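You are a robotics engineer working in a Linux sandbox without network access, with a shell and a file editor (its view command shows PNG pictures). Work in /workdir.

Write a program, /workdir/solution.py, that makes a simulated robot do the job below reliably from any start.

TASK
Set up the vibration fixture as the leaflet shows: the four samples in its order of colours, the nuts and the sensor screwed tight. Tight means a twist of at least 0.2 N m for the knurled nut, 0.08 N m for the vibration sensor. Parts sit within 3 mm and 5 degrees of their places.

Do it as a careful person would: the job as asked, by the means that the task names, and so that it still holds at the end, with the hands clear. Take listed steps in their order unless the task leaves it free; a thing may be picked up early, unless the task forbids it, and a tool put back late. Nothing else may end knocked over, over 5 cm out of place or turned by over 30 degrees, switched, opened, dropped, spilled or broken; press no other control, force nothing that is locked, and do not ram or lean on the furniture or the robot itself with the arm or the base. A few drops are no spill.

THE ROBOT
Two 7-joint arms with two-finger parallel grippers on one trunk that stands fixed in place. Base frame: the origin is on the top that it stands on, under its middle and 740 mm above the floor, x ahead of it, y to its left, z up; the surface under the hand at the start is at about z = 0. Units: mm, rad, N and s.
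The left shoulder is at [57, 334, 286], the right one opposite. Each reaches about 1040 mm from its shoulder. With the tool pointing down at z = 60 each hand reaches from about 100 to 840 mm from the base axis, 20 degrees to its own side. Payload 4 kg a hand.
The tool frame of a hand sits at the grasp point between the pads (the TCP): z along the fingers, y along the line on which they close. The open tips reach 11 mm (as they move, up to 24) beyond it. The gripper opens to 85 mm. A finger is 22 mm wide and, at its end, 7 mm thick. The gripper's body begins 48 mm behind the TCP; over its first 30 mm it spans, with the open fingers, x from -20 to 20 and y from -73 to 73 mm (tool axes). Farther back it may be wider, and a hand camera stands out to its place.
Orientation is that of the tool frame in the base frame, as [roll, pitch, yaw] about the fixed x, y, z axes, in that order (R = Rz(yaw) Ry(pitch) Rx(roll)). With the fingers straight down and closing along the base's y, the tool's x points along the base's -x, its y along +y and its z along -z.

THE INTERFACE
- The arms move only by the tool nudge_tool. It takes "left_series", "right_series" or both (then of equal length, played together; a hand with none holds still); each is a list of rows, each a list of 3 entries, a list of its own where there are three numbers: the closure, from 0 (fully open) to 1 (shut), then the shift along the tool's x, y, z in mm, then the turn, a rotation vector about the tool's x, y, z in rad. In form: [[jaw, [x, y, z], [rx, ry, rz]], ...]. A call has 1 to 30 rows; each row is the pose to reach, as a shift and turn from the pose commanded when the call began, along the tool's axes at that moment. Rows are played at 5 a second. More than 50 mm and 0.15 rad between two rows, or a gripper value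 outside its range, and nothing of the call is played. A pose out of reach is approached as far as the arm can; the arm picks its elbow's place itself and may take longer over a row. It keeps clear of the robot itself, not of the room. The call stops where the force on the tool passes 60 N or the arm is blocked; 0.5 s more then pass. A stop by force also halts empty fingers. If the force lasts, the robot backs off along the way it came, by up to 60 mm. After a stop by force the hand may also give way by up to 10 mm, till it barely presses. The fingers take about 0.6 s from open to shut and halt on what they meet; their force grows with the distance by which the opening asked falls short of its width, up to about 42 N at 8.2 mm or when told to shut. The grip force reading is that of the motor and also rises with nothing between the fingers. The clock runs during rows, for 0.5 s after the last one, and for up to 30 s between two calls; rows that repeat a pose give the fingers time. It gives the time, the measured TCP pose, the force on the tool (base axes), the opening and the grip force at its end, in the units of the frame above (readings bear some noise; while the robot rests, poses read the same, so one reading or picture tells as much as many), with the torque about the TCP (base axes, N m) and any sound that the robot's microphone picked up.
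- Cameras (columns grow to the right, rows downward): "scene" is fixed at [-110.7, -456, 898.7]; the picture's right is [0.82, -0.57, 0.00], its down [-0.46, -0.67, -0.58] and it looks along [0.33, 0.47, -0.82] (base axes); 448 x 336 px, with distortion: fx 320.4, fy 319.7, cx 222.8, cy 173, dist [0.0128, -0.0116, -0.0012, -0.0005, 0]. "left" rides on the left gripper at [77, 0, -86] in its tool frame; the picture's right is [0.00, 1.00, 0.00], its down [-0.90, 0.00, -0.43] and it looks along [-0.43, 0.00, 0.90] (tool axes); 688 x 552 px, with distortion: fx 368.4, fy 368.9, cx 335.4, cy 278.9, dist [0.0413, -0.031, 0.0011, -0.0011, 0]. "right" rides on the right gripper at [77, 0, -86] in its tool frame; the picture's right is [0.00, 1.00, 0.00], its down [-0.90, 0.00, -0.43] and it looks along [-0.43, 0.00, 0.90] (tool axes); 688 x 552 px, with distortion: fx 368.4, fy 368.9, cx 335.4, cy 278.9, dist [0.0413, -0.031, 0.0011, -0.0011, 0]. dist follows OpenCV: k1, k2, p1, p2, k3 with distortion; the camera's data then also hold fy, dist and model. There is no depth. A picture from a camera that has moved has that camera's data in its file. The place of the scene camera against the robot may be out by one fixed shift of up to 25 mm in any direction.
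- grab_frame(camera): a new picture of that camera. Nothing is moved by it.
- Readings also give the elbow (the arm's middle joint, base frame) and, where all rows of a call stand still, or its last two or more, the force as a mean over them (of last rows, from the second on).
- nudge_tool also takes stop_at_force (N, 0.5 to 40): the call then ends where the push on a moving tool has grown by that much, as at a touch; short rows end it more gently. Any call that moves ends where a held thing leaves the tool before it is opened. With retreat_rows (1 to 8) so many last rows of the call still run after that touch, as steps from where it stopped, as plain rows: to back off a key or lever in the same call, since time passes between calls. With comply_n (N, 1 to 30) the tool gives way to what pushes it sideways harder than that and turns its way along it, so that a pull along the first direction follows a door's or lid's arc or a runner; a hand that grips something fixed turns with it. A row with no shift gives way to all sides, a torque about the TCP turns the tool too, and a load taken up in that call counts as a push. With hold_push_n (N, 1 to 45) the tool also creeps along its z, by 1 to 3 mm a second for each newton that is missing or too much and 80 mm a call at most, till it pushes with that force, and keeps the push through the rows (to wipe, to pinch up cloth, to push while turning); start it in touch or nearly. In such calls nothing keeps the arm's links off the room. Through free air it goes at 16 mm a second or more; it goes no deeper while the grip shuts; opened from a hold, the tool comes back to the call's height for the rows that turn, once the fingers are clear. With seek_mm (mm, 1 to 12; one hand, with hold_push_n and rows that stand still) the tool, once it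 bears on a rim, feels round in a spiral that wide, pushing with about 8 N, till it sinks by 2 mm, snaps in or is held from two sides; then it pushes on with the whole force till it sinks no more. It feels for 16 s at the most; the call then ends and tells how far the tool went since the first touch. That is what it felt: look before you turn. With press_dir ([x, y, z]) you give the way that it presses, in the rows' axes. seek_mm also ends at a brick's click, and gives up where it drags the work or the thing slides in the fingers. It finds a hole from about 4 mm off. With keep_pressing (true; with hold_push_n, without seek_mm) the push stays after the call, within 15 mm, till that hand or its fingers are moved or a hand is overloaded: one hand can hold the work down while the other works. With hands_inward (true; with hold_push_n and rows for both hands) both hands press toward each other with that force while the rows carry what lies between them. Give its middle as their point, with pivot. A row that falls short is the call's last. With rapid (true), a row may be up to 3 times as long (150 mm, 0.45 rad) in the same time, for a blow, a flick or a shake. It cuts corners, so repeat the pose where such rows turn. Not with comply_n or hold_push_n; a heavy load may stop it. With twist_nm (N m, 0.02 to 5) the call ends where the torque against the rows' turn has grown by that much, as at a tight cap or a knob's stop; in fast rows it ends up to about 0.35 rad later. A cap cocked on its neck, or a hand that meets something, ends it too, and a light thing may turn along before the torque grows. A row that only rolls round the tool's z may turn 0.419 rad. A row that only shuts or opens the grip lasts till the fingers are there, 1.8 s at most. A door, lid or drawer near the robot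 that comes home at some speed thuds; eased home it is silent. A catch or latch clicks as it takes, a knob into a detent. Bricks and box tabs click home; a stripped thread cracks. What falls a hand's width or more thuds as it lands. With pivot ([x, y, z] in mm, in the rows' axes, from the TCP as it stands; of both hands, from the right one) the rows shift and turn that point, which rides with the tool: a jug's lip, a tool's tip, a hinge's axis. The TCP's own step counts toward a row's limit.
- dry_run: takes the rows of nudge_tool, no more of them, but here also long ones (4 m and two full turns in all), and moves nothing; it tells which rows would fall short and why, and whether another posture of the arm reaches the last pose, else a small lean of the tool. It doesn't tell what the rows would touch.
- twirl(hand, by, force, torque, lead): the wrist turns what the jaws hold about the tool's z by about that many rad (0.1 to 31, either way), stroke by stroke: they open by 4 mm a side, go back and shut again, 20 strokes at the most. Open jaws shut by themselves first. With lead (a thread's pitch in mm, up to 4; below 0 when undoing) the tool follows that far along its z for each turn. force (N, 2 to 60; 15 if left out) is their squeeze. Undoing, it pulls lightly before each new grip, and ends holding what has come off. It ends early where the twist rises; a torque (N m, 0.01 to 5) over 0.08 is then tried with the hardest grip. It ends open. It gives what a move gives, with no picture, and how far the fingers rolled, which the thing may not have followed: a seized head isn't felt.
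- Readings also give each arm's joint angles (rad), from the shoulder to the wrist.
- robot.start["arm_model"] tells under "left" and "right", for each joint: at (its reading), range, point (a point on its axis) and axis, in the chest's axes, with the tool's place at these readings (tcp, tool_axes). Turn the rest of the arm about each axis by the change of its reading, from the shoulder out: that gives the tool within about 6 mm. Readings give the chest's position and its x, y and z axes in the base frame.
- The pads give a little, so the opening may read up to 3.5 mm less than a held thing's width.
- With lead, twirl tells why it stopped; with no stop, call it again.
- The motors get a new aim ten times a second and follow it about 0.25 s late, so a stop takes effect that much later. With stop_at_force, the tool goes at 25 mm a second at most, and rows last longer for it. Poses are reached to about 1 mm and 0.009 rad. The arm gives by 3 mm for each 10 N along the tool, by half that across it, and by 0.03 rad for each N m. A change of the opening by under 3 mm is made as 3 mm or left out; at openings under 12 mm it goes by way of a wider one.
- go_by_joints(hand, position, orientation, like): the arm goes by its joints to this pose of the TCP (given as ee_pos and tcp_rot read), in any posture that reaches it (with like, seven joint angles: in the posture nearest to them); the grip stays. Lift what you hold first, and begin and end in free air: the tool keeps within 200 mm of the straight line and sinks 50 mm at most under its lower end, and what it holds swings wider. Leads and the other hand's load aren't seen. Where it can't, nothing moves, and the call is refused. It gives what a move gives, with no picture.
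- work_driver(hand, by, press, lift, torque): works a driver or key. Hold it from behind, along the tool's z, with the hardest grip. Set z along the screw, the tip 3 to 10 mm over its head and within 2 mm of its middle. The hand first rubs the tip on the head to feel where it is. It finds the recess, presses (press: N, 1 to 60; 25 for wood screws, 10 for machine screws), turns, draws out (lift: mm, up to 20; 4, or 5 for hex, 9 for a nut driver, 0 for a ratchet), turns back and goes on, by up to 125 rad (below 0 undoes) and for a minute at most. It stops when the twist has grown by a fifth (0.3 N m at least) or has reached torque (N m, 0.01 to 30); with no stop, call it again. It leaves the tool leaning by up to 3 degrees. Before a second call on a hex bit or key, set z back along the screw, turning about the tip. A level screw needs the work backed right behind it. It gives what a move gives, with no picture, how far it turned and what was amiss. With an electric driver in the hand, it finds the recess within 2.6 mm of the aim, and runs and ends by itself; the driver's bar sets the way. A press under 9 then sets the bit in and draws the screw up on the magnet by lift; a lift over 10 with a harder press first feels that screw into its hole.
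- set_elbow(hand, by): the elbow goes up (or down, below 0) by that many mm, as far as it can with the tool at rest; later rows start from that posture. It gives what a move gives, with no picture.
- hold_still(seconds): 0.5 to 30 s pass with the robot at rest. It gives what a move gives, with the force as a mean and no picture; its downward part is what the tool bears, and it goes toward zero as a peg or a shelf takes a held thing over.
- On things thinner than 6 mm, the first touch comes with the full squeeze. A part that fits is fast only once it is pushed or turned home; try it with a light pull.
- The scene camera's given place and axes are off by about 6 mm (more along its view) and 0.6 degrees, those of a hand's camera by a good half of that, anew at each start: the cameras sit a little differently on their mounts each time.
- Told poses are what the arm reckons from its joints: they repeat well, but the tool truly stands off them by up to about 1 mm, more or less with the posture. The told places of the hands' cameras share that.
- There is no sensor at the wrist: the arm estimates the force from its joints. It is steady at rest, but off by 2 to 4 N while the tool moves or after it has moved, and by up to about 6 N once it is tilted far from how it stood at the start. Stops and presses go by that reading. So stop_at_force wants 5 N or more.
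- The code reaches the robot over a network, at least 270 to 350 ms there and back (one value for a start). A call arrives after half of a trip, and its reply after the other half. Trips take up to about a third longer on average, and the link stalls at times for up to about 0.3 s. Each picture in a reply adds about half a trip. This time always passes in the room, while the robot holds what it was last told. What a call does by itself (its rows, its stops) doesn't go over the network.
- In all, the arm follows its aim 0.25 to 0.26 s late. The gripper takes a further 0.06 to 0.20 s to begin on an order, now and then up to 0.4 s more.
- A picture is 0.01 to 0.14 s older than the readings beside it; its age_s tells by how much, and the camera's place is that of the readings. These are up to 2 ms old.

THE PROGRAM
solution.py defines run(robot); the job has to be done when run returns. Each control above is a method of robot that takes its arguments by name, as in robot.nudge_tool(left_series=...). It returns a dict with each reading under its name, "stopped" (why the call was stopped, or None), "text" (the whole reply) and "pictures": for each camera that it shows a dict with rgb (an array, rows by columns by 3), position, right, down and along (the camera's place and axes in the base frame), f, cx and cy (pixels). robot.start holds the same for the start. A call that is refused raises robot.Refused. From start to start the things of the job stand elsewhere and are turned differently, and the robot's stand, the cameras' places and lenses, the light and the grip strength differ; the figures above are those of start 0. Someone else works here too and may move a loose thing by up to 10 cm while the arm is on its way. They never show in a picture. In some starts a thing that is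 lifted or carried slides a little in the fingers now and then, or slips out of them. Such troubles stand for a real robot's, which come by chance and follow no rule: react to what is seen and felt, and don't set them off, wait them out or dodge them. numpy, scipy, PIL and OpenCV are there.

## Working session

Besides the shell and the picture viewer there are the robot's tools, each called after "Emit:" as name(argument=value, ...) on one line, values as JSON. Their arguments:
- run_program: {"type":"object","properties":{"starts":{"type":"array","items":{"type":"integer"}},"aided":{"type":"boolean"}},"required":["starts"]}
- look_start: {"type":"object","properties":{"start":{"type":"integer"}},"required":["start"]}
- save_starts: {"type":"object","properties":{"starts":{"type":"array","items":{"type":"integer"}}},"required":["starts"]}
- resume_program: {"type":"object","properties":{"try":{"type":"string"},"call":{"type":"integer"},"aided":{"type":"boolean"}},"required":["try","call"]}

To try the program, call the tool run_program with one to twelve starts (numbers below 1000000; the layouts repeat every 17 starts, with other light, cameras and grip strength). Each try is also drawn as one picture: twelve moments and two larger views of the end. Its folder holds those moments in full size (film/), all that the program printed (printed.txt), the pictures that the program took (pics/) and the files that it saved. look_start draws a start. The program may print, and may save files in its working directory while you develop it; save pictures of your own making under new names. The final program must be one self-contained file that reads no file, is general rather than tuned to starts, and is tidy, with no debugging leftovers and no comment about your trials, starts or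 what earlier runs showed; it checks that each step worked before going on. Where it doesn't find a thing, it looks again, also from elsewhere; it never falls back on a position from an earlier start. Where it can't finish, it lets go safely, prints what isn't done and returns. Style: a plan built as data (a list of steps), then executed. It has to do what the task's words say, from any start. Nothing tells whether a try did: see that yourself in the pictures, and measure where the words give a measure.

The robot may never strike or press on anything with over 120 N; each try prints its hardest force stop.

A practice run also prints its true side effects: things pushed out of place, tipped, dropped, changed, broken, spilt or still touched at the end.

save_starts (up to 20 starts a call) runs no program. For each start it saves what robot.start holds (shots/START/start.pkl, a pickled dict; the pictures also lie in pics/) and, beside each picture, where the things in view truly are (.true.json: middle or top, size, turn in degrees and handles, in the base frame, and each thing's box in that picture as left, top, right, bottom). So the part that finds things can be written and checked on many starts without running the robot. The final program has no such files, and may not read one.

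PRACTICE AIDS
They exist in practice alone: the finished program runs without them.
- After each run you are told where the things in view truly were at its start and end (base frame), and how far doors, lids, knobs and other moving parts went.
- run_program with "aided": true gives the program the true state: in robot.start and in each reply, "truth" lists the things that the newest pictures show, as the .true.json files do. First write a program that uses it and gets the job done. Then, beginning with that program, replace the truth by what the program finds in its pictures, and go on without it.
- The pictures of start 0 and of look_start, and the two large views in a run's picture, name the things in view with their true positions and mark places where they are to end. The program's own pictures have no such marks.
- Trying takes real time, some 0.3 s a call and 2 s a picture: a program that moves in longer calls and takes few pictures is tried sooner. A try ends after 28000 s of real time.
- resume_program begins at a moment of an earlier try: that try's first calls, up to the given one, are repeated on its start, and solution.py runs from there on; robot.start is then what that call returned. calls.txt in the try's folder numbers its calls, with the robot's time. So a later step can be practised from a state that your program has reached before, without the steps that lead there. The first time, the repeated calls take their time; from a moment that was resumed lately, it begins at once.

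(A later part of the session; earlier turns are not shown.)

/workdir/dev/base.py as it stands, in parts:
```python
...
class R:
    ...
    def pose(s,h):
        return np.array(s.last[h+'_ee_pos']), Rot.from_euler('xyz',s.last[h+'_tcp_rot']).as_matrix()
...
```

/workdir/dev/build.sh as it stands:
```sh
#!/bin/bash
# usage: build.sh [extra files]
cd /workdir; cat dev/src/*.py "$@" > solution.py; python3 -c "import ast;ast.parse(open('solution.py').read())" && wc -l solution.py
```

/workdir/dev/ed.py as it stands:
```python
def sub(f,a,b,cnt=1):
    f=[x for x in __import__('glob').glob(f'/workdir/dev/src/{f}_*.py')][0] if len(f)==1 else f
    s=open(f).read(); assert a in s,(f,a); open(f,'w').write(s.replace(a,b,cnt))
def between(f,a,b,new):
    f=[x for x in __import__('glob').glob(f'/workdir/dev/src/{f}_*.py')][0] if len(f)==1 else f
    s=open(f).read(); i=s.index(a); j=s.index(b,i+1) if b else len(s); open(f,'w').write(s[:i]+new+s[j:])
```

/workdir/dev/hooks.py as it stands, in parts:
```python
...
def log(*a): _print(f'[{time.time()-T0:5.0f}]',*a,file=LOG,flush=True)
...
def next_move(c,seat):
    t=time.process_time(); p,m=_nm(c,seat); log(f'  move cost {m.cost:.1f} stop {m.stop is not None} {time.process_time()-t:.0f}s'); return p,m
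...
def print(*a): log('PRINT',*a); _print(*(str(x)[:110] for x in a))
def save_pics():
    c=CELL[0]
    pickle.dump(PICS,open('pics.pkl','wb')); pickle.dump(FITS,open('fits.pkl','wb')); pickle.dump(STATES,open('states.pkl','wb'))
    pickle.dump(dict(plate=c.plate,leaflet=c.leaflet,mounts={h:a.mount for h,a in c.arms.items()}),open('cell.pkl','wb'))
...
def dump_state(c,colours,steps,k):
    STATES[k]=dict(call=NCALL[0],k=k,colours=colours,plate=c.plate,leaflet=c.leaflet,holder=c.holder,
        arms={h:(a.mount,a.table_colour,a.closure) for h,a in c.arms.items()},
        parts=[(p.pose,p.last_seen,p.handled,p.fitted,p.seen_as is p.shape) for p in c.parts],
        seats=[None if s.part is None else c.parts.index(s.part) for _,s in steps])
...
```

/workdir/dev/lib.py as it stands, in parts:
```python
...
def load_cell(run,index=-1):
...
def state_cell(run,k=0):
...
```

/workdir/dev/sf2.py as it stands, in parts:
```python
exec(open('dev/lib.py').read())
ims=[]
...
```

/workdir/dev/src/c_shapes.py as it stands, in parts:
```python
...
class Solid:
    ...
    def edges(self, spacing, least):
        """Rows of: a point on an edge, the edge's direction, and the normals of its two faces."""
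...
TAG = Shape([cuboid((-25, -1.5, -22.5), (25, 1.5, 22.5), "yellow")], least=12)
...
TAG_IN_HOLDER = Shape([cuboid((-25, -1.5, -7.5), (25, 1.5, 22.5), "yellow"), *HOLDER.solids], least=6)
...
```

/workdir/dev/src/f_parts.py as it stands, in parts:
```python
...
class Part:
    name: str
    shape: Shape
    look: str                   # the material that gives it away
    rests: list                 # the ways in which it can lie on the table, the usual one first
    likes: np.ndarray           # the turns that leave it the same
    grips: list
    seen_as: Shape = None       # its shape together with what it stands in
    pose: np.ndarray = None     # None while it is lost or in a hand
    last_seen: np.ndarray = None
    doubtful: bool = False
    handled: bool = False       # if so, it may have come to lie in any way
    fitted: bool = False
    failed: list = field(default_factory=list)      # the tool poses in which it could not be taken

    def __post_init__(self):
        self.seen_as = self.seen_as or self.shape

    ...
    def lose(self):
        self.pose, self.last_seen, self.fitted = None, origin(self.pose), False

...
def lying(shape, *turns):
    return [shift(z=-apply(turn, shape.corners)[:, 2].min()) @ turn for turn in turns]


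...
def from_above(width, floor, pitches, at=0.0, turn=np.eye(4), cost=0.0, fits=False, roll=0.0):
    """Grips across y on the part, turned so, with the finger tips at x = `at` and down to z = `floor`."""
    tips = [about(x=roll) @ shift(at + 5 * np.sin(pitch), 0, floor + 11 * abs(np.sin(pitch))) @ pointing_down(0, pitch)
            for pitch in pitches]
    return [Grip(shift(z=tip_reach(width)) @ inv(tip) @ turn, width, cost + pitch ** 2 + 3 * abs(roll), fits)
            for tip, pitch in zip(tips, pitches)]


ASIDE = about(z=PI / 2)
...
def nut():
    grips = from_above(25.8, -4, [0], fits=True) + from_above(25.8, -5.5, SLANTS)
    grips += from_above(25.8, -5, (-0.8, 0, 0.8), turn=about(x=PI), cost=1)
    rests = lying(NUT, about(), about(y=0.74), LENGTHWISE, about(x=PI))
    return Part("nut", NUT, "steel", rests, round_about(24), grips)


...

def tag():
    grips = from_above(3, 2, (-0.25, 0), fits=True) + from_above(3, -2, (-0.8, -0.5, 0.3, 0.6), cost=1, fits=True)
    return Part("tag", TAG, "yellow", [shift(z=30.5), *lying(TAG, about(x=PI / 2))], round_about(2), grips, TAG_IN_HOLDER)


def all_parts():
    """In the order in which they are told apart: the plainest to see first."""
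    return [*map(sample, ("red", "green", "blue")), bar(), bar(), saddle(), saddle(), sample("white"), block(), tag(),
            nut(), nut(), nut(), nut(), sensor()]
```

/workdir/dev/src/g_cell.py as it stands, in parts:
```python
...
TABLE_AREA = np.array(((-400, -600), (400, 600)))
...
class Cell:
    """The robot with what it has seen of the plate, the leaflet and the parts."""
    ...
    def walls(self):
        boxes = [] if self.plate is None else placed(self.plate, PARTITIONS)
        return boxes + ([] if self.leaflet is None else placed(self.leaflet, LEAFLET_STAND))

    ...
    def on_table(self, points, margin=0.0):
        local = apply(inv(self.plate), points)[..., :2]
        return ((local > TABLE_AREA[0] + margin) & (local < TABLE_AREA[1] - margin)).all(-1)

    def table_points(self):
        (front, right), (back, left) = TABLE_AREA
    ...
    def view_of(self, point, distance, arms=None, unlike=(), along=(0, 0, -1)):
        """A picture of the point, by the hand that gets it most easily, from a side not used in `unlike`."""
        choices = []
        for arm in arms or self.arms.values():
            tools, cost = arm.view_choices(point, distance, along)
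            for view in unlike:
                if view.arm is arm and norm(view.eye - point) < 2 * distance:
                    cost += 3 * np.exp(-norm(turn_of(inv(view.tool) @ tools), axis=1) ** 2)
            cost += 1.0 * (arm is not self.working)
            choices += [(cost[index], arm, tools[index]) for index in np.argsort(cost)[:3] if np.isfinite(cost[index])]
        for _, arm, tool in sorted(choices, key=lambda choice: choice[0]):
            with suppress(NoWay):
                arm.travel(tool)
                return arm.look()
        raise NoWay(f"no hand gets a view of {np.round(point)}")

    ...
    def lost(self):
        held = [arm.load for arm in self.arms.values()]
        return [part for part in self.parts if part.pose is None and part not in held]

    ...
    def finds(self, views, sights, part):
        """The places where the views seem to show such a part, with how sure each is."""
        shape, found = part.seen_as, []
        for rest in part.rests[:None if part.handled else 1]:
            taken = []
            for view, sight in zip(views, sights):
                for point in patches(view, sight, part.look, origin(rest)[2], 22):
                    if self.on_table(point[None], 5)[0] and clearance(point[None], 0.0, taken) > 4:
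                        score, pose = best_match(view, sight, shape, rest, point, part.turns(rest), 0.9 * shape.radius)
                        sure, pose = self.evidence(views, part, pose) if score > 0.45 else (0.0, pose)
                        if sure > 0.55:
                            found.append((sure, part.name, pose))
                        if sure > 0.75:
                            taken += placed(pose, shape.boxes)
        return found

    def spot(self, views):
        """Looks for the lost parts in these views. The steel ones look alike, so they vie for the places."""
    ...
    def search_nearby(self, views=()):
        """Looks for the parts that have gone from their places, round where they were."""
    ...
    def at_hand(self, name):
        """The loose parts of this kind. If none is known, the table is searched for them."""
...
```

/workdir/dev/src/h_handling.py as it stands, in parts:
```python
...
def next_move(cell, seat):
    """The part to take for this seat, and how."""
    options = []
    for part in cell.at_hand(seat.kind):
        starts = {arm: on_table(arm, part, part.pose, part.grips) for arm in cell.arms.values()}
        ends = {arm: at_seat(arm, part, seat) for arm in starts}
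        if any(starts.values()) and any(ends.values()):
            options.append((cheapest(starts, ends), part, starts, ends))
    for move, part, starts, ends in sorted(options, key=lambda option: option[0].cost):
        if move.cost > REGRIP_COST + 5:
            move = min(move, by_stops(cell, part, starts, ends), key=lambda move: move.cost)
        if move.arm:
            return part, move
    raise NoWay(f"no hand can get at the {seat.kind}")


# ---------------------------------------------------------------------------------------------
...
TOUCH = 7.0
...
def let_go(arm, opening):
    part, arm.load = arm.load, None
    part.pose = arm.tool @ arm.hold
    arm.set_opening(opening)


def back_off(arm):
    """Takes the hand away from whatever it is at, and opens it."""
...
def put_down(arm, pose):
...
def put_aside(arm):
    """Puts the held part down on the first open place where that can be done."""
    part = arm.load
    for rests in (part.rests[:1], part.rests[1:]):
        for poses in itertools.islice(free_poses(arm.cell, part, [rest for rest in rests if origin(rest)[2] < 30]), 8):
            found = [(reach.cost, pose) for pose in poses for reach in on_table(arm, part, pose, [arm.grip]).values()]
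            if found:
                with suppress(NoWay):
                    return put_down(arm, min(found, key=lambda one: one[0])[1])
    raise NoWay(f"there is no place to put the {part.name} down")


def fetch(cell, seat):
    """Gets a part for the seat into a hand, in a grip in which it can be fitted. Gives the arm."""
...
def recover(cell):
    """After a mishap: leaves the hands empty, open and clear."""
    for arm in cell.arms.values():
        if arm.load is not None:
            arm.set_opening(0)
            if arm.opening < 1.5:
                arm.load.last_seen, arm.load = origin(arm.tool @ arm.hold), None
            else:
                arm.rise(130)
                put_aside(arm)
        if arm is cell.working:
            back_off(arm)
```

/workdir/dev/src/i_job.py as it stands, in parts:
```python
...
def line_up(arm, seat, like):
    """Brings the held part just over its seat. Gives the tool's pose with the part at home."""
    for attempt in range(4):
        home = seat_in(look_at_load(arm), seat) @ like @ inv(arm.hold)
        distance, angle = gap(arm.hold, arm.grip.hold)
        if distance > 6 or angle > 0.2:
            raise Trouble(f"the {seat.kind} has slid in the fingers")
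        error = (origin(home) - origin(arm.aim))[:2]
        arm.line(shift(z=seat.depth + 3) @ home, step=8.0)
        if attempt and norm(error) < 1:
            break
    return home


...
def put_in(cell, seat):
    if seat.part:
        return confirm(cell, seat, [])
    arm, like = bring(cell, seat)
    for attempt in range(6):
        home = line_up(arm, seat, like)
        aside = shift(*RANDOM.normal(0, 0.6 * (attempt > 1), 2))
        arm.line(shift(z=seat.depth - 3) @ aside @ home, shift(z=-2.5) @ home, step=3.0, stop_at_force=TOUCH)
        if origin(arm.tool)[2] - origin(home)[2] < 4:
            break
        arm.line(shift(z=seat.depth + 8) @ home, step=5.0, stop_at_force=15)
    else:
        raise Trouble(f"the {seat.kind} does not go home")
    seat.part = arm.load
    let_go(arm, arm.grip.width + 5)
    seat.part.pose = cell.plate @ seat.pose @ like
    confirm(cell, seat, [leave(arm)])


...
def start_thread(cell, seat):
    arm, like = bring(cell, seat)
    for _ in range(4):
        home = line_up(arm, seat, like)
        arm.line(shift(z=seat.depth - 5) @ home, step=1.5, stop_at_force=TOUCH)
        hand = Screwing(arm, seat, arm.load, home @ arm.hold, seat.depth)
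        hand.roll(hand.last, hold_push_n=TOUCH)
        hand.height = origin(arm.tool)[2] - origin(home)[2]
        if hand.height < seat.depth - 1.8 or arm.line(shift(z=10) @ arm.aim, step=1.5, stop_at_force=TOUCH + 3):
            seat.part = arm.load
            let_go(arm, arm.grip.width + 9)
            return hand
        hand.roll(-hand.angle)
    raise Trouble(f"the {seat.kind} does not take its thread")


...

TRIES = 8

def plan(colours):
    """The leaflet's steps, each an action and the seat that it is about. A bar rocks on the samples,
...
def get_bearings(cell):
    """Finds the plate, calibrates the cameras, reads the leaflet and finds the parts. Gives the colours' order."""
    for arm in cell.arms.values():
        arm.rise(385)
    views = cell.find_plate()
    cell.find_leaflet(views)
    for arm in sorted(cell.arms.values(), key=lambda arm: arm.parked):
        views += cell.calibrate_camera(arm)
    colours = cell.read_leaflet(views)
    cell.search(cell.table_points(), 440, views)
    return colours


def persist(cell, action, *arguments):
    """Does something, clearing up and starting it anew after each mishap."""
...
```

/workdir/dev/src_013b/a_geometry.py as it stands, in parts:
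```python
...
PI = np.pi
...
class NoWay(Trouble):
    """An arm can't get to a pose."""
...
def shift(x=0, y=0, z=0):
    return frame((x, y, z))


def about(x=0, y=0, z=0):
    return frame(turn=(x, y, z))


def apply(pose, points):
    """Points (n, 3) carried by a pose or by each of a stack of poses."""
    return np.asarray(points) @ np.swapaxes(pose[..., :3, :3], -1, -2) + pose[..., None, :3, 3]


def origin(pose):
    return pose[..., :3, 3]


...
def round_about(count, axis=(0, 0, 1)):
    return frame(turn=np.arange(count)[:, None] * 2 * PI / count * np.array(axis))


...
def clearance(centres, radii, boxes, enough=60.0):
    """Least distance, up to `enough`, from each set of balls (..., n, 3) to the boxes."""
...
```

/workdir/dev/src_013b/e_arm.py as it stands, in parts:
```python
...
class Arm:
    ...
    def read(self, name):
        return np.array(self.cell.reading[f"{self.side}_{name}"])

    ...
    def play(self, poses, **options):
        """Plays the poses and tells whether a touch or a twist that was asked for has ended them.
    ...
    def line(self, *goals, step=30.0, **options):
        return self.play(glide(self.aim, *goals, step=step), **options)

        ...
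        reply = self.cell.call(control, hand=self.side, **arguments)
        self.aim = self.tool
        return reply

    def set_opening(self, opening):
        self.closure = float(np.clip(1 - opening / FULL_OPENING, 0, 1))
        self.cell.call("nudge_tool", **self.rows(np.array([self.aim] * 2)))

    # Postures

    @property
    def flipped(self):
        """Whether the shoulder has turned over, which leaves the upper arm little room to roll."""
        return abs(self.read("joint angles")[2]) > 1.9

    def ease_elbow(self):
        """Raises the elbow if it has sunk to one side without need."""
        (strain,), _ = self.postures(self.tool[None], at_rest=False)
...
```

View /workdir/dev/m1.png

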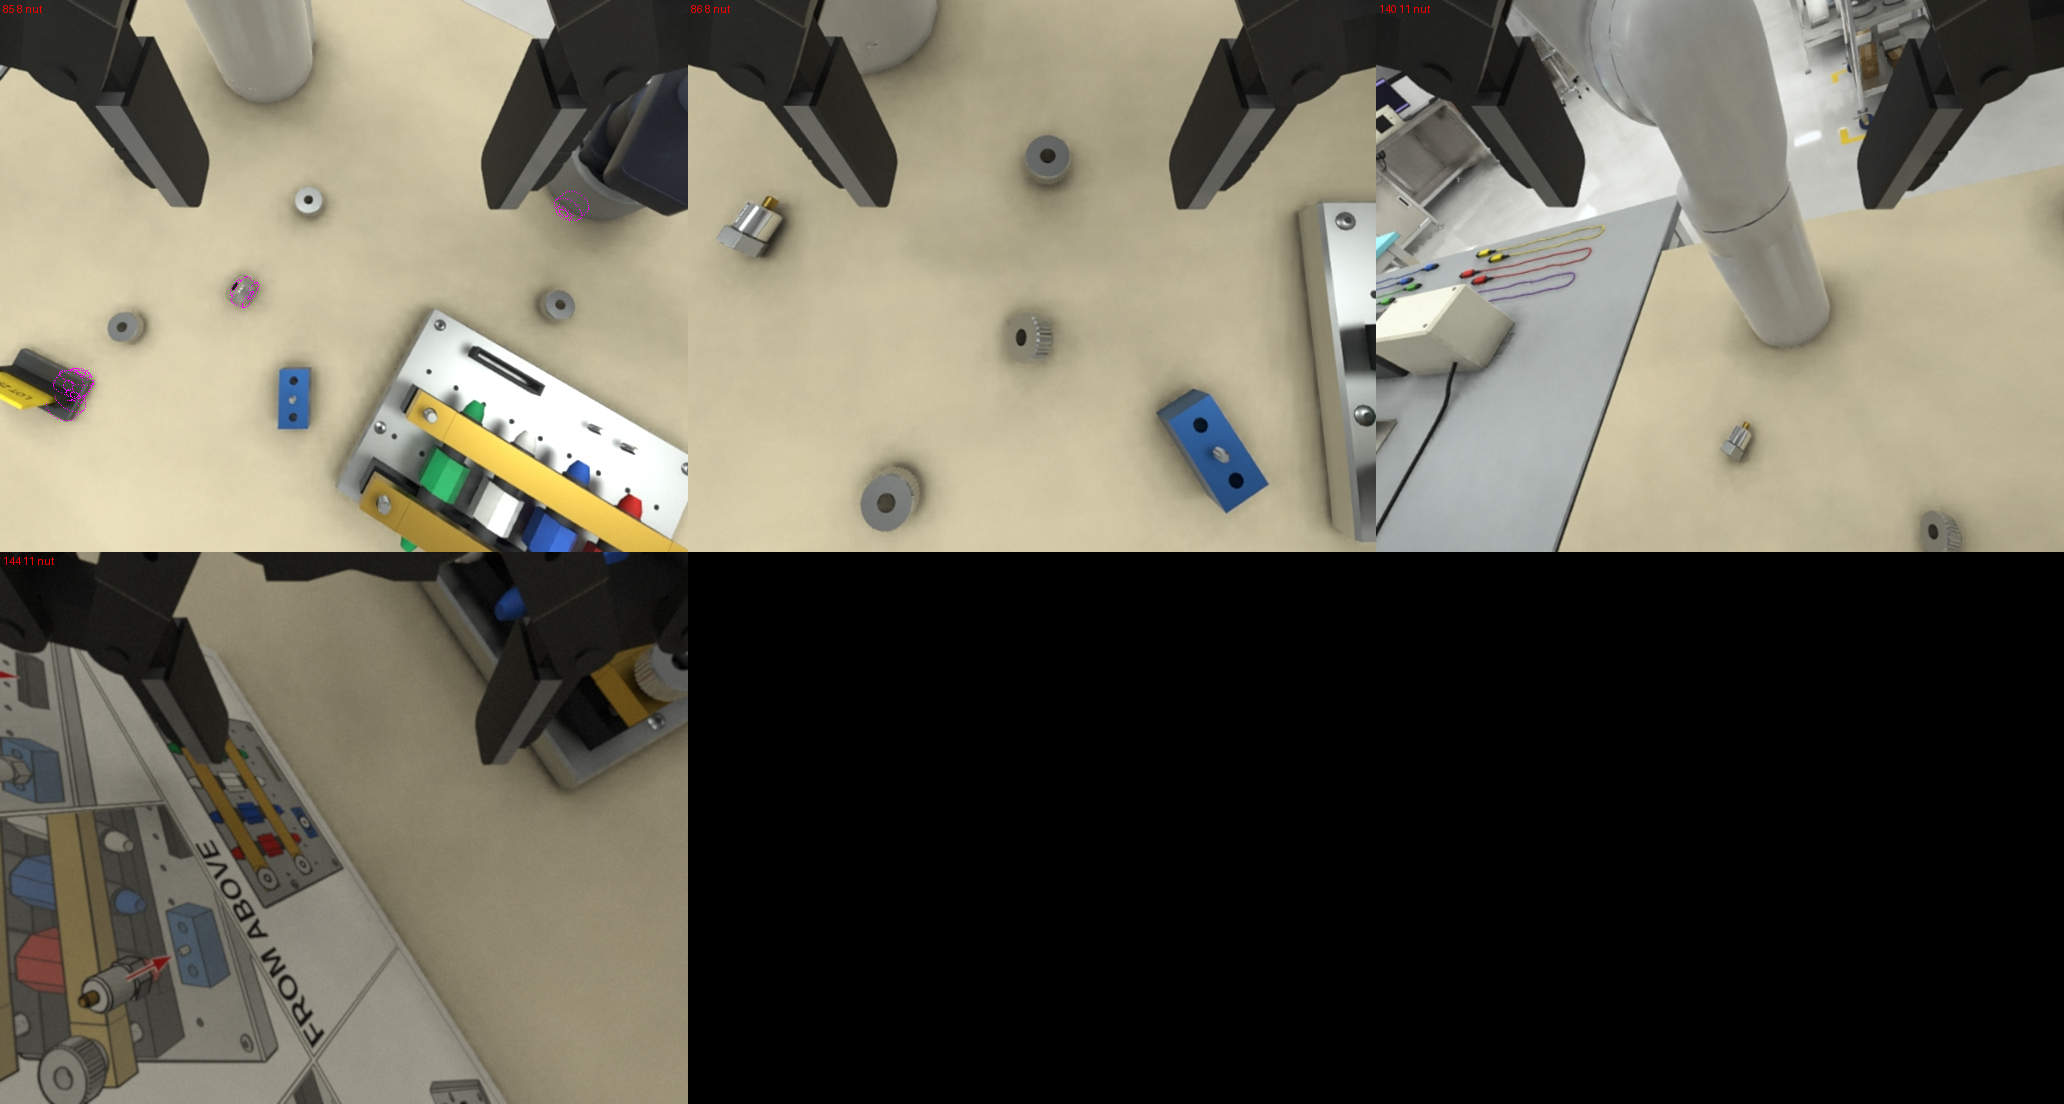

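```bash
cd /workdir; cat > dev/t.py <<'E'
exec(open('dev/ed.py').read())
sub('f','about(y=0.74)','about(y=0.82)')
sub('g','''        local = apply(inv(self.plate), points)[..., :2]
        return ((local > TABLE_AREA[0] + margin) & (local < TABLE_AREA[1] - margin)).all(-1)
''','''        local = apply(inv(self.plate), points)[..., :2]
        inside = ((local > TABLE_AREA[0] + margin) & (local < TABLE_AREA[1] - margin)).all(-1)
        return inside & (clearance(points[:, None] * (1, 1, 0), 0.0, self.walls()) > 0)
''')
sub('g','''                        if sure > 0.55:
''','''                        if sure > 0.55 and self.on_table(origin(pose)[None])[0]:
''')
sub('h','''            return part, move
    raise NoWay''','''            return part, move
    for part in cell.at_hand(seat.kind):
        part.lose()
    raise NoWay''')
sub('f','''    seen_as: Shape = None       # its shape together with what it stands in
''','''    seen_as: Shape = None       # its shape together with what it stands in
    slack: float = 6.0          # how far it may slide in the fingers and still be fitted
''')
between('f','def tag():','def all_parts','''def tag():
    """If it has fallen flat, it is stood up in a slanted grip on its side edges."""
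    flat = about(x=PI / 2)
    grips = from_above(3, 2, (-0.25, 0), fits=True) + from_above(3, -2, (-0.8, -0.5, 0.3, 0.6), cost=1, fits=True)
    grips += from_above(50, -1.4, (-0.8, -1.0), 14, ASIDE @ flat, cost=1, fits=True)
    return Part("tag", TAG, "yellow", [shift(z=30.5), *lying(TAG, flat)], round_about(2), grips, TAG_IN_HOLDER, 12.0)


''')
sub('i','if distance > 6 or angle > 0.2:','if distance > arm.load.slack or angle > 0.2:')
sub('e','''    # Postures
''','''    def feel_for_hole(self):
        """Presses straight down, and feels round in a spiral till what the hand holds sinks in."""
        self.play(np.array([self.aim] * 2), hold_push_n=8, seek_mm=4, press_dir=(-self.aim[2, :3]).tolist())
        self.aim = self.tool

    # Postures
''')
between('i','    for attempt in range(6):\n        home = line_up','        if origin(arm.tool)[2] - origin(home)[2] < 4','''    for attempt in range(5):
        home = line_up(arm, seat, like)
        arm.line(shift(z=seat.depth - 3) @ home, shift(z=-2.5) @ home, step=3.0, stop_at_force=TOUCH)
        if attempt and origin(arm.tool)[2] - origin(home)[2] >= 4:
            arm.feel_for_hole()
''')
sub('h','''    for _ in range(4):
        if any(part.last_seen''','''    for arm in cell.arms.values():
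        if arm.load is not None:
            if not arm.grip.fits:
                raise NoWay(f"there is no place to put the {arm.load.name} down")
            return arm
    for _ in range(4):
        if any(part.last_seen''')
sub('h','''                with suppress(NoWay):
                    return put_down(arm, min(found, key=lambda one: one[0])[1])
    raise NoWay(f"there is no place to put the {part.name} down")
''','''                with suppress(NoWay):
                    return put_down(arm, min(found, key=lambda one: one[0])[1])
''')
sub('h','"""Puts the held part down on the first open place where that can be done."""','"""Puts the held part down on the first open place where that can be done, if there is one."""')
sub('h','"""After a mishap: leaves the hands empty, open and clear."""','"""After a mishap: takes the hands clear, and empties them if that can be done."""')
sub('h','        if arm is cell.working:\n            back_off(arm)','        if arm is cell.working and arm.load is None:\n            back_off(arm)')
E
python3 dev/t.py; cat > dev/t2.py <<'E'
exec(open('dev/lib.py').read())
run='014_start12'; c,V=load_cell(run); c2=state_cell(run,11); c.parts=c2.parts; c.holder=c2.holder
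for a in c.arms.values(): a.table_colour=c2.arms[a.side].table_colour
print([(p.name,p.handled) for p in c.lost()])
for idx in ([85],[86],[85,86],[140],range(136,148)):
    L=c.lost(); t=time.time(); c.spot([V[i] for i in idx]); print(idx,time.time()-t,[(p.name,p.doubtful,None if p.pose is None else (origin(p.pose),np.degrees(np.arccos(p.pose[2,2])))) for p in L])
    keep=L[0].pose
    for p in L: p.pose=None
L[0].pose=keep
seat=plan(['red','green','blue','white'])[11][1]
for rest in L[0].rests:
  for yaw in (0,1,2,3,4,5):
    L[0].pose=shift(265,-222)@about(z=yaw)@rest; t=time.time()
    try: p,m=next_move(c,seat); print(np.degrees(np.arccos(rest[2,2])).round(),yaw,round(m.cost,1),m.arm.side,p.grips.index(m.grip),None if m.stop is None else np.degrees(np.arccos(m.stop[2,2])).round(),round(time.time()-t))
    except Trouble as e: print(e)
E
python3 dev/t2.py
```

```text
[('nut', True)]
[85] 0.816551923751831 [('nut', np.False_, (array([137.36,  18.72,   7.5 ]), np.float64(0.0)))]
[86] 0.42974066734313965 [('nut', np.False_, (array([ 342.85, -290.2 ,    7.5 ]), np.float64(0.0)))]
[85, 86] 1.4174060821533203 [('nut', np.False_, (array([ 343. , -290.1,    7.5]), np.float64(0.0)))]
[140] 0.17435789108276367 [('nut', np.False_, None)]
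range(136, 148) 3.022761344909668 [('nut', np.True_, (array([ 265.24, -221.53,   11.16]), np.float64(46.9825392007275)))]
0.0 0 2.1 left 0 None 0
0.0 1 2.1 left 0 None 0
0.0 2 2.1 left 0 None 0
0.0 3 2.1 left 0 None 0
0.0 4 2.1 left 0 None 0
0.0 5 2.1 left 0 None 0
47.0 0 1.8 right 0 None 0
47.0 1 2.4 left 0 None 0
47.0 2 3.1 right 0 None 0
47.0 3 2.4 left 0 None 0
47.0 4 9.6 left 2 0.0 4
47.0 5 9.1 right 3 0.0 4
90.0 0 10.0 right 1 47.0 4
90.0 1 10.1 left 6 47.0 5
90.0 2 10.3 right 1 47.0 5
90.0 3 10.5 left 1 47.0 5
90.0 4 20.4 right 7 90.0 9
90.0 5 10.6 right 1 47.0 5
180.0 0 20.6 left 7 90.0 9
180.0 1 20.6 left 7 90.0 8
180.0 2 20.6 left 7 90.0 8
180.0 3 20.6 left 7 90.0 9
180.0 4 20.6 left 7 90.0 8
180.0 5 20.6 left 7 90.0 8
```

```bash
cd /workdir; cat > dev/x_rare.py <<'E'
def truth_of(c,name):
    key={'saddle':'saddle','bar':'clamp','nut':'nut','block':'block','tag':'lot tag','sensor':'vibration'}.get(name,name.split()[0])
    return [(t['centre'],t['tilt'],t['yaw']) for t in PICS[-1]['truth'] or [] if key in t['name']]
_lu=line_up; BIAS=[]
def line_up(arm,seat,like):
    home=_lu(arm,seat,like)
    if BIAS:
        b=BIAS.pop(0); home=shift(*b)@home; arm.line(shift(z=seat.depth+3)@home); log('BIAS',b)
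    return home
def drop(c,seat,R):
    arm=fetch(c,seat); part=arm.load
    d=origin(arm.aim)-origin(c.plate); a=np.arctan2(d[1],d[0])+R.choice((-1,1))*1.5
    arm.line(shift(z=12)@arm.aim)
    part.last_seen=origin(arm.aim@arm.hold); arm.load=None
    arm.closure=max(0,1-(arm.grip.width+25)/85)
    with suppress(Trouble): arm.line(shift(45*np.cos(a),45*np.sin(a),25)@arm.aim@about(y=R.normal(0,0.15)),step=12.0)
    back_off(arm); log('DROPPED',part.name,part.last_seen)
    return part
def run(robot):
    c=Cell(robot); CELL[0]=c; R=np.random.default_rng(int(abs(robot.start['right_ee_pos'][0])*10))
    try:
        colours=persist(c,get_bearings); steps=plan(colours)
        for k in (19,8,17,16,2,0,8,17,6):
            seat=steps[k][1]; dump_state(c,colours,steps,k); TAG_[0]=f'{k} {seat.kind}'; log('=== STEP',k,seat.kind,'call',NCALL[0])
            try:
                part=persist(c,drop,seat,R)
                c.search_nearby(); log('AFTER',part.name,None if part.pose is None else (origin(part.pose),np.degrees(np.arccos(part.pose[2,2]))),truth_of(c,part.name))
                others=[p for p in c.parts if p.name==part.name and p is not part and p.pose is not None]
                if k==19:
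                    BIAS[:]=[(1.8,1.5),(1.8,1.5)]; persist(c,put_in,seat)
                else:
                    for p in others: p.fitted=True
                    try: arm=persist(c,fetch,seat)
                    finally:
                        for p in others: p.fitted=False
                    put_aside(arm)
                print('OK',seat.kind)
            except Trouble as e:
                print('FAILED',seat.kind,e)
                for arm in c.arms.values():
                    if arm.load is not None: let_go(arm,85)
                recover(c)
            save_pics()
    except Exception as e:
        log(traceback.format_exc()); print('FAIL',TAG_[0],repr(e))
    finally: save_pics()
E
sed -i 's/^TRIES = 8/TRIES = 8/' dev/src/i_job.py; (cat dev/x_rare.py; echo 'TRIES=4') > dev/t2.py; dev/build.sh dev/hooks.py dev/t2.py
```

```text
2159 solution.py
```

Emit:
run_program(starts=[2,3,8,15], aided=true)

```text
start 2: the program ran to its end; ended at 1374 s after 680 calls; force stops 0; side effects: none; picture: runs/015_start2/film.png
truly, at the start (base frame, mm): vee saddle middle [345.0, -167.0, 10.0], turned -92.0 degrees; clamp bar middle [170.0, 84.0, 6.0], turned 2.0 degrees; vee saddle middle [310.0, -11.0, 10.0], turned -5.0 degrees; clamp bar middle [80.0, 195.0, 6.0], turned -38.0 degrees; red mated pair middle [181.0, -498.0, 13.0], turned -113.0 degrees; blue mated pair middle [356.0, -337.0, 13.0], turned -99.0 degrees; white mated pair middle [215.0, -633.0, 13.0], turned 35.0 degrees; green mated pair middle [440.0, -580.0, 13.0], turned 158.0 degrees; sensor block middle [343.0, -573.0, 14.0], turned -108.0 degrees; lot tag middle [354.0, -480.0, 31.0], turned -106.0 degrees; knurled nut middle [103.0, -95.0, 8.0], turned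 147.0 degrees; knurled nut middle [91.0, -199.0, 8.0], turned 92.0 degrees; knurled nut middle [114.0, -580.0, 8.0], turned -1.0 degrees; vibration sensor middle [6.0, -489.0, 9.0], turned 136.0 degrees; leaflet middle [537.0, -54.0, 133.0], turned -88.0 degrees
truly, at the end (base frame, mm): vee saddle middle [344.0, -167.0, 10.0], turned -92.0 degrees; clamp bar middle [320.0, 109.0, 6.0], turned 32.0 degrees; vee saddle middle [241.0, -10.0, 10.0], turned 0.0 degrees; clamp bar middle [80.0, 195.0, 6.0], turned -38.0 degrees; red mated pair middle [241.0, 230.0, 13.0], turned -179.0 degrees; blue mated pair middle [356.0, -337.0, 13.0], turned -99.0 degrees; white mated pair middle [215.0, -633.0, 13.0], turned 35.0 degrees; green mated pair middle [440.0, -580.0, 13.0], turned 158.0 degrees; sensor block middle [240.0, -410.0, 14.0], turned -3.0 degrees; lot tag middle [399.0, -519.0, 2.0], turned -92.0 degrees; knurled nut middle [520.0, -411.0, 8.0], turned 137.0 degrees; knurled nut middle [91.0, -199.0, 8.0], turned 92.0 degrees; knurled nut middle [114.0, -580.0, 8.0], turned -1.0 degrees; vibration sensor middle [400.0, -210.0, 17.0], turned 179.0 degrees; leaflet middle [537.0, -54.0, 133.0], turned -88.0 degrees
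Mishap: no hand can get at the tag
Mishap: no hand can get at the tag
Mishap: no hand can get at the tag
Mishap: no hand can get at the tag
FAILED tag 4 tries have failed
OK nut
OK sensor
Mishap: the block is no longer where it was
Mishap: no hand can get at the block
OK block
OK red sample
solution.py:2139: RuntimeWarning: invalid value encountered in arccos
  c.search_nearby(); log('AFTER',part.name,None if part.pose is None else (origin(part.pose),np.degrees(np.arccos(part.pose[2,2]))),truth_of(c,part.name))
Mishap: the saddle was not between the fingers as it should be
OK saddle
OK nut
OK sensor
OK bar

start 3: the program ran to its end; ended at 754 s after 440 calls; force stops 0; side effects: none; picture: runs/015_start3/film.png
truly, at the start (base frame, mm): vee saddle middle [197.0, 234.0, 10.0], turned 11.0 degrees; clamp bar middle [241.0, 361.0, 6.0], turned -8.0 degrees; vee saddle middle [394.0, 171.0, 10.0], turned -80.0 degrees; clamp bar middle [409.0, 475.0, 6.0], turned 153.0 degrees; red mated pair middle [189.0, -363.0, 13.0], turned 72.0 degrees; blue mated pair middle [147.0, 44.0, 13.0], turned 46.0 degrees; white mated pair middle [24.0, -171.0, 13.0], turned 62.0 degrees; green mated pair middle [174.0, -176.0, 13.0], turned 170.0 degrees; sensor block middle [436.0, -205.0, 14.0], turned 31.0 degrees; lot tag middle [379.0, -353.0, 31.0], turned -82.0 degrees; knurled nut middle [424.0, -65.0, 8.0], turned 10.0 degrees; knurled nut middle [326.0, -151.0, 8.0], turned 20.0 degrees; knurled nut middle [366.0, -211.0, 8.0], turned -106.0 degrees; knurled nut middle [332.0, -282.0, 8.0], turned 18.0 degrees; vibration sensor middle [321.0, -85.0, 9.0], turned 30.0 degrees; leaflet middle [577.0, 117.0, 133.0], turned -90.0 degrees
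truly, at the end (base frame, mm): vee saddle middle [197.0, 234.0, 10.0], turned 11.0 degrees; clamp bar middle [241.0, 361.0, 6.0], turned -8.0 degrees; vee saddle middle [410.0, 240.0, 10.0], turned -85.0 degrees; clamp bar middle [290.0, 480.0, 6.0], turned 126.0 degrees; blue mated pair middle [147.0, 44.0, 13.0], turned 46.0 degrees; white mated pair middle [24.0, -171.0, 13.0], turned 62.0 degrees; green mated pair middle [174.0, -176.0, 13.0], turned 170.0 degrees; lot tag middle [412.0, -360.0, 7.0], turned -93.0 degrees; knurled nut middle [412.0, 1.0, 8.0], turned 136.0 degrees; knurled nut middle [332.0, -282.0, 8.0], turned 18.0 degrees; vibration sensor middle [321.0, -85.0, 9.0], turned 30.0 degrees
Mishap: no hand can get at the tag
Mishap: no hand can get at the tag
Mishap: no hand can get at the tag
Mishap: no hand can get at the tag
FAILED tag 4 tries have failed
Mishap: the nut was not between the fingers as it should be
Mishap: the nut was not between the fingers as it should be
OK nut
Mishap: no hand can get at the sensor
Mishap: no hand can get at the sensor
Mishap: no hand can get at the sensor
Mishap: no hand can get at the sensor
FAILED sensor 4 tries have failed
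Mishap: no hand can get at the block
Mishap: no hand can get at the block
Mishap: no hand can get at the block
Mishap: no hand can get at the block
FAILED block 4 tries have failed
OK red sample
OK saddle
Mishap: the nut was not between the fingers as it should be
Mishap: no hand can get at the nut
Mishap: no hand can get at the nut
Mishap: no hand can get at the nut
Mishap: the nut is no longer where it was
FAILED nut 4 tries have failed
Mishap: no hand can get at the sensor
Mishap: no hand can get at the sensor
Mishap: no hand can get at the sensor
Mishap: no hand can get at the sensor
FAILED sensor 4 tries have failed
OK bar

start 8: the program ran to its end; ended at 1072 s after 558 calls; force stops 0; side effects: none; picture: runs/015_start8/film.png
truly, at the start (base frame, mm): vee saddle middle [237.0, 268.0, 10.0], turned 159.0 degrees; clamp bar middle [281.0, 408.0, 6.0], turned -3.0 degrees; vee saddle middle [260.0, 341.0, 10.0], turned 0.0 degrees; clamp bar middle [258.0, 581.0, 6.0], turned -13.0 degrees; red mated pair middle [43.0, -130.0, 13.0], turned -144.0 degrees; blue mated pair middle [324.0, -242.0, 13.0], turned 164.0 degrees; white mated pair middle [177.0, -37.0, 13.0], turned -93.0 degrees; green mated pair middle [211.0, -107.0, 13.0], turned -77.0 degrees; sensor block middle [371.0, 128.0, 14.0], turned 160.0 degrees; lot tag middle [246.0, -227.0, 31.0], turned -68.0 degrees; knurled nut middle [361.0, 67.0, 8.0], turned -178.0 degrees; knurled nut middle [136.0, -219.0, 8.0], turned 114.0 degrees; knurled nut middle [355.0, 6.0, 8.0], turned -103.0 degrees; vibration sensor middle [276.0, -398.0, 9.0], turned -86.0 degrees; leaflet middle [524.0, 199.0, 133.0], turned -91.0 degrees; tag holder middle [246.0, -227.0, 12.0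], turned -68.0 degrees
truly, at the end (base frame, mm): vee saddle middle [240.0, 289.0, 10.0], turned 180.0 degrees; clamp bar middle [281.0, 408.0, 6.0], turned -3.0 degrees; vee saddle middle [260.0, 341.0, 10.0], turned 0.0 degrees; clamp bar middle [282.0, 529.0, 6.0], turned -53.0 degrees; red mated pair middle [360.0, -31.0, 13.0], turned -60.0 degrees; blue mated pair middle [324.0, -242.0, 13.0], turned 164.0 degrees; white mated pair middle [177.0, -37.0, 13.0], turned -93.0 degrees; green mated pair middle [217.0, -104.0, 13.0], turned -87.0 degrees; sensor block middle [361.0, 129.0, 14.0], turned -180.0 degrees; lot tag middle [160.0, 50.0, 41.0], turned 90.0 degrees; knurled nut middle [359.0, 51.0, 8.0], turned -179.0 degrees; knurled nut middle [136.0, -219.0, 8.0], turned 114.0 degrees; knurled nut middle [400.0, -110.0, 8.0], turned -114.0 degrees; vibration sensor middle [518.0, -151.0, 17.0], turned 88.0 degrees; leaflet middle [525.0, 199.0, 133.0], turned -91.0 degrees
OK tag
OK nut
OK sensor
OK block
Mishap: the left arm stopped in row 5 (left hand): the held thing left the tool; the commanded pose is now the
Mishap: the red sample was not between the fingers as it should be
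OK red sample
Mishap: the saddle is no longer where it was
OK saddle
OK nut
OK sensor
OK bar

start 15: the program ran to its end; ended at 1590 s after 787 calls; force stops 0; side effects: none; picture: runs/015_start15/film.png
truly, at the start (base frame, mm): vee saddle middle [304.0, 356.0, 10.0], turned -156.0 degrees; clamp bar middle [206.0, 180.0, 6.0], turned 5.0 degrees; vee saddle middle [260.0, 86.0, 10.0], turned -9.0 degrees; clamp bar middle [328.0, 249.0, 6.0], turned 170.0 degrees; red mated pair middle [-5.0, -196.0, 13.0], turned -124.0 degrees; blue mated pair middle [177.0, -446.0, 13.0], turned 99.0 degrees; white mated pair middle [316.0, -573.0, 13.0], turned -141.0 degrees; green mated pair middle [198.0, -350.0, 13.0], turned -117.0 degrees; sensor block middle [423.0, -301.0, 14.0], turned 166.0 degrees; lot tag middle [317.0, -446.0, 31.0], turned -63.0 degrees; knurled nut middle [86.0, -111.0, 8.0], turned -176.0 degrees; knurled nut middle [399.0, -362.0, 8.0], turned -43.0 degrees; knurled nut middle [359.0, -267.0, 8.0], turned -88.0 degrees; vibration sensor middle [-21.0, -330.0, 9.0], turned -146.0 degrees; leaflet middle [492.0, -26.0, 133.0], turned -91.0 degrees; tag holder middle [317.0, -446.0, 12.0], turned -63.0 degrees
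truly, at the end (base frame, mm): vee saddle middle [304.0, 356.0, 10.0], turned -156.0 degrees; clamp bar middle [206.0, 180.0, 6.0], turned 5.0 degrees; vee saddle middle [241.0, 90.0, 10.0], turned 0.0 degrees; clamp bar middle [440.0, 291.0, 6.0], turned 32.0 degrees; red mated pair middle [201.0, -271.0, 13.0], turned -118.0 degrees; blue mated pair middle [177.0, -446.0, 13.0], turned 99.0 degrees; white mated pair middle [316.0, -573.0, 13.0], turned -141.0 degrees; green mated pair middle [176.0, -366.0, 13.0], turned 123.0 degrees; lot tag middle [160.0, -150.0, 41.0], turned 90.0 degrees; knurled nut middle [519.0, -429.0, 8.0], turned -125.0 degrees; knurled nut middle [399.0, -362.0, 8.0], turned -43.0 degrees; knurled nut middle [359.0, -267.0, 8.0], turned -88.0 degrees; vibration sensor middle [-21.0, -330.0, 9.0], turned -146.0 degrees; leaflet middle [495.0, -14.0, 133.0], turned -91.0 degrees
Mishap: the left arm stopped in row 2 (left hand): it sank and bears again, or is held from two sides; the com
OK tag
OK nut
Mishap: no hand can get at the sensor
Mishap: no hand can get at the sensor
Mishap: no hand can get at the sensor
Mishap: no hand can get at the sensor
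FAILED sensor 4 tries have failed
Mishap: no hand can get at the block
Mishap: no hand can get at the block
Mishap: no hand can get at the block
Mishap: no hand can get at the block
FAILED block 4 tries have failed
OK red sample
OK saddle
OK nut
Mishap: no hand can get at the sensor
Mishap: no hand can get at the sensor
Mishap: no hand can get at the sensor
Mishap: no hand can get at the sensor
FAILED sensor 4 tries have failed
OK bar
```

```bash
cd /workdir; for k in 2 3 8 15; do echo == $k; grep -E "STEP|AFTER|PRINT|plate " runs/015_start$k/log.txt | cut -c9-330 | sed 's/np.float64//g; s/array//g' | uniq; done; grep -n -E "seek|BIAS" runs/015_start{8,15}/log.txt | cut -c1-600
```

```text
== 2
=== STEP 19 tag call 94
AFTER tag (([ 400.05, -518.83,    1.5 ]), (89.99999999999999)) [([399.0, -519.0, 2.0], 90, -92.0)]
PRINT Mishap: no hand can get at the tag
PRINT FAILED tag 4 tries have failed
=== STEP 8 nut call 118
AFTER nut (([ 69.93, -88.33,   7.5 ]), (180.0)) [([70.0, -89.0, 8.0], 180, -18.0), ([91.0, -199.0, 8.0], 0, 92.0), ([114.0, -580.0, 8.0], 0, -1.0)]
PRINT OK nut
=== STEP 17 sensor call 201
AFTER sensor None [([404.0, -219.0, 17.0], 0, 132.0)]
PRINT OK sensor
=== STEP 16 block call 393
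AFTER block (([ 370.34, -702.99,   12.  ]), (89.99999999999999)) [([369.0, -700.0, 12.0], 90, -168.0)]
PRINT Mishap: the block is no longer where it was
PRINT Mishap: no hand can get at the block
PRINT OK block
=== STEP 2 red sample call 458
AFTER red sample (([ 165.29, -541.37,   13.49]), (1.2074182697257333e-06)) [([164.0, -541.0, 13.0], 180, 58.0)]
PRINT OK red sample
=== STEP 0 saddle call 492
AFTER saddle (([310.28,   2.62,  10.  ]), (nan)) [([345.0, -167.0, 10.0], 0, -92.0), ([310.0, 2.0, 10.0], 0, -9.0)]
PRINT Mishap: the saddle was not between the fingers as it should be
PRINT OK saddle
=== STEP 8 nut call 537
AFTER nut (([ 539.1 , -396.11,    7.5 ]), (0.0)) [([538.0, -397.0, 8.0], 0, 137.0), ([91.0, -199.0, 8.0], 0, 92.0)]
PRINT OK nut
=== STEP 17 sensor call 571
AFTER sensor (([ 364.59, -239.59,    9.53]), (89.99999999999999)) [([365.0, -237.0, 9.0], 92, 85.0)]
PRINT OK sensor
=== STEP 6 bar call 648
AFTER bar (([187.9 ,  84.88,   6.  ]), (1.2074182697257333e-06)) [([188.0, 85.0, 6.0], 0, -2.0), ([80.0, 195.0, 6.0], 0, -38.0)]
PRINT OK bar
== 3
=== STEP 19 tag call 91
AFTER tag (([ 412.66, -360.72,    1.5 ]), (89.99999999999999)) [([412.0, -360.0, 7.0], 101, -93.0)]
PRINT Mishap: no hand can get at the tag
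PRINT FAILED tag 4 tries have failed
=== STEP 8 nut call 115
AFTER nut (([382.41, -48.67,   7.5 ]), (0.0)) [([381.0, -48.0, 8.0], 180, 137.0), ([326.0, -151.0, 8.0], 0, 20.0), ([366.0, -211.0, 8.0], 0, -106.0), ([332.0, -282.0, 8.0], 0, 18.0)]
PRINT Mishap: the nut was not between the fingers as it should be
PRINT OK nut
=== STEP 17 sensor call 178
PRINT Mishap: no hand can get at the sensor
PRINT FAILED sensor 4 tries have failed
=== STEP 16 block call 189
AFTER block (([ 439.84, -153.65,   12.  ]), (89.99999999999999)) [([437.0, -156.0, 12.0], 90, 134.0)]
PRINT Mishap: no hand can get at the block
PRINT FAILED block 4 tries have failed
=== STEP 2 red sample call 216
AFTER red sample (([422.58, -84.99,  13.49]), (8.537736462515939e-07)) [([421.0, -86.0, 13.0], 45, 141.0)]
PRINT OK red sample
=== STEP 0 saddle call 273
AFTER saddle (([390.21, 168.8 ,  10.  ]), (0.0)) [([197.0, 234.0, 10.0], 0, 11.0), ([390.0, 168.0, 10.0], 0, -80.0)]
PRINT OK saddle
=== STEP 8 nut call 305
PRINT Mishap: the nut was not between the fingers as it should be
AFTER nut (([ 389.39, -325.85,   12.84]), (89.99999999999999)) [([412.0, 1.0, 8.0], 180, 136.0), ([326.0, -151.0, 8.0], 0, 20.0), ([366.0, -197.0, 13.0], 90, -23.0), ([332.0, -282.0, 8.0], 0, 18.0)]
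PRINT Mishap: no hand can get at the nut
PRINT Mishap: the nut is no longer where it was
PRINT FAILED nut 4 tries have failed
=== STEP 17 sensor call 392
PRINT Mishap: no hand can get at the sensor
PRINT FAILED sensor 4 tries have failed
=== STEP 6 bar call 402
AFTER bar (([392.66, 482.29,   6.  ]), (0.0)) [([241.0, 361.0, 6.0], 0, -8.0), ([392.0, 483.0, 6.0], 0, 155.0)]
PRINT OK bar
== 8
=== STEP 19 tag call 88
AFTER tag (([ 194.01, -245.38,    1.5 ]), (89.99999999999999)) [([194.0, -245.0, 2.0], 90, -79.0)]
PRINT OK tag
=== STEP 8 nut call 138
AFTER nut (([349.34,  -2.59,   7.5 ]), (0.0)) [([361.0, 67.0, 8.0], 0, -178.0), ([159.0, -272.0, 8.0], 0, 105.0), ([136.0, -219.0, 8.0], 0, 114.0), ([350.0, -2.0, 8.0], 0, -114.0)]
PRINT OK nut
=== STEP 17 sensor call 170
AFTER sensor (([ 493.73, -170.63,    9.53]), (89.99999999999999)) [([493.0, -172.0, 9.0], 92, 41.0)]
PRINT OK sensor
=== STEP 16 block call 260
AFTER block (([412.93, 100.63,  12.  ]), (89.99999999999999)) [([410.0, 101.0, 12.0], 90, 83.0)]
PRINT OK block
=== STEP 2 red sample call 325
PRINT Mishap: the left arm stopped in row 5 (left hand): the held thing left the tool; the commanded pose is now the measured one
PRINT Mishap: the red sample was not between the fingers as it should be
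AFTER red sample (([ 157.64, -140.62,   13.49]), (0.0)) [([158.0, -140.0, 13.0], 135, 40.0)]
PRINT OK red sample
=== STEP 0 saddle call 410
PRINT Mishap: the saddle is no longer where it was
AFTER saddle (([237.37, 259.98,  10.  ]), (8.537736462515939e-07)) [([238.0, 261.0, 10.0], 0, 163.0), ([260.0, 341.0, 10.0], 0, 0.0)]
PRINT OK saddle
=== STEP 8 nut call 456
AFTER nut (([367.03,  92.5 ,   7.5 ]), (0.0)) [([368.0, 93.0, 8.0], 0, -179.0), ([136.0, -219.0, 8.0], 0, 114.0), ([400.0, -110.0, 8.0], 0, -114.0)]
PRINT OK nut
=== STEP 17 sensor call 488
AFTER sensor (([ 517.34, -151.76,   13.  ]), (8.537736462515939e-07)) [([518.0, -151.0, 17.0], 0, 87.0)]
PRINT OK sensor
=== STEP 6 bar call 523
AFTER bar (([247.95, 575.55,   6.  ]), (8.537736462515939e-07)) [([281.0, 408.0, 6.0], 0, -3.0), ([249.0, 577.0, 6.0], 0, -5.0)]
PRINT OK bar
== 15
=== STEP 19 tag call 112
AFTER tag None [([245.0, -327.0, 23.0], 180, 122.0)]
PRINT Mishap: the left arm stopped in row 2 (left hand): it sank and bears again, or is held from two sides; the commanded pose is now the measured one
PRINT OK tag
=== STEP 8 nut call 250
AFTER nut None [([79.0, -104.0, 11.0], 47, -177.0), ([143.0, -538.0, 8.0], 0, 41.0), ([399.0, -362.0, 8.0], 0, -43.0), ([359.0, -267.0, 8.0], 0, -88.0)]
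PRINT OK nut
=== STEP 17 sensor call 360
PRINT Mishap: no hand can get at the sensor
PRINT FAILED sensor 4 tries have failed
=== STEP 16 block call 500
AFTER block (([ 553.5 , -273.22,   12.  ]), (89.99999999999999)) [([552.0, -274.0, 12.0], 90, 98.0)]
PRINT Mishap: no hand can get at the block
PRINT FAILED block 4 tries have failed
=== STEP 2 red sample call 548
AFTER red sample (([  3.86, -94.3 ,  13.49]), (1.2074182697257333e-06)) [([5.0, -95.0, 13.0], 0, -120.0)]
PRINT OK red sample
=== STEP 0 saddle call 599
AFTER saddle (([269.96,  84.87,  10.  ]), (0.0)) [([304.0, 356.0, 10.0], 0, -156.0), ([271.0, 85.0, 10.0], 0, -9.0)]
PRINT OK saddle
=== STEP 8 nut call 632
AFTER nut (([ 198.05, -383.1 ,    7.5 ]), (180.0)) []
PRINT OK nut
=== STEP 17 sensor call 721
PRINT Mishap: no hand can get at the sensor
PRINT FAILED sensor 4 tries have failed
=== STEP 6 bar call 746
AFTER bar (([345.59, 251.47,   6.  ]), (8.537736462515939e-07)) [([206.0, 180.0, 6.0], 0, 5.0), ([345.0, 252.0, 6.0], 0, 175.0)]
PRINT OK bar
runs/015_start8/log.txt:134:[  288] BIAS (1.8, 1.5)
runs/015_start8/log.txt:151:[  299] BIAS (1.8, 1.5)
runs/015_start15/log.txt:207:[  415] BIAS (1.8, 1.5)
runs/015_start15/log.txt:224:[  424] BIAS (1.8, 1.5)
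runs/015_start15/log.txt:226:[  430] 229 nudge l2 {'hold_push_n': 8, 'seek_mm': 4, 'press_dir': [-0.27058437614543174, -0.0015332410114476391, 0.9626950423462187]} t=498 [ 160.5 -146.6   76.2] F [-3.  -1.4 -1. ] M [ 0.09 -0.5   0.17] w 2.9 q   the left tool went since the first touch: [-0.7, -1.0, -14.7] stopped in row 2 (left hand): it sank and bears again, or is held from two sides; the commanded pose is now the measured one
```

Emit:
look_start(start=15)

```text
time_s: 0.0
left_ee_pos: [459.5, 8.1, 363.7]
left_tcp_rot: [3.142, 0.0, 3.141]
left_wrist_force: [0.0, 0.0, 0.0]
left_moment: [0.0, 0.0, 0.0]
left_grip_width: 85.1
left_finger_force: 0.0
left_joint angles: [0.562, 0.506, -0.22, 1.019, 0.106, 1.628, 2.393]
left_elbow: [234.0, 226.9, 655.0]
right_ee_pos: [494.7, -525.3, 288.5]
right_tcp_rot: [-3.14, 0.001, 3.142]
right_wrist_force: [0.0, 0.0, 0.0]
right_moment: [0.0, 0.0, 0.0]
right_grip_width: 85.1
right_finger_force: 0.1
right_joint angles: [-0.014, 0.456, 0.648, 1.405, -0.274, 1.37, -2.475]
right_elbow: [249.0, -338.9, 661.8]
chest position: [0.1, -0.0, 285.8]
chest axes: [[1.0, 0.0, 0.0], [0.0, 1.0, 0.0], [0.0, 0.0, 1.0]]
pictures: runs/016_start15/pics/000_scene.png, runs/016_start15/pics/000_right.png, runs/016_start15/pics/000_left.png
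```

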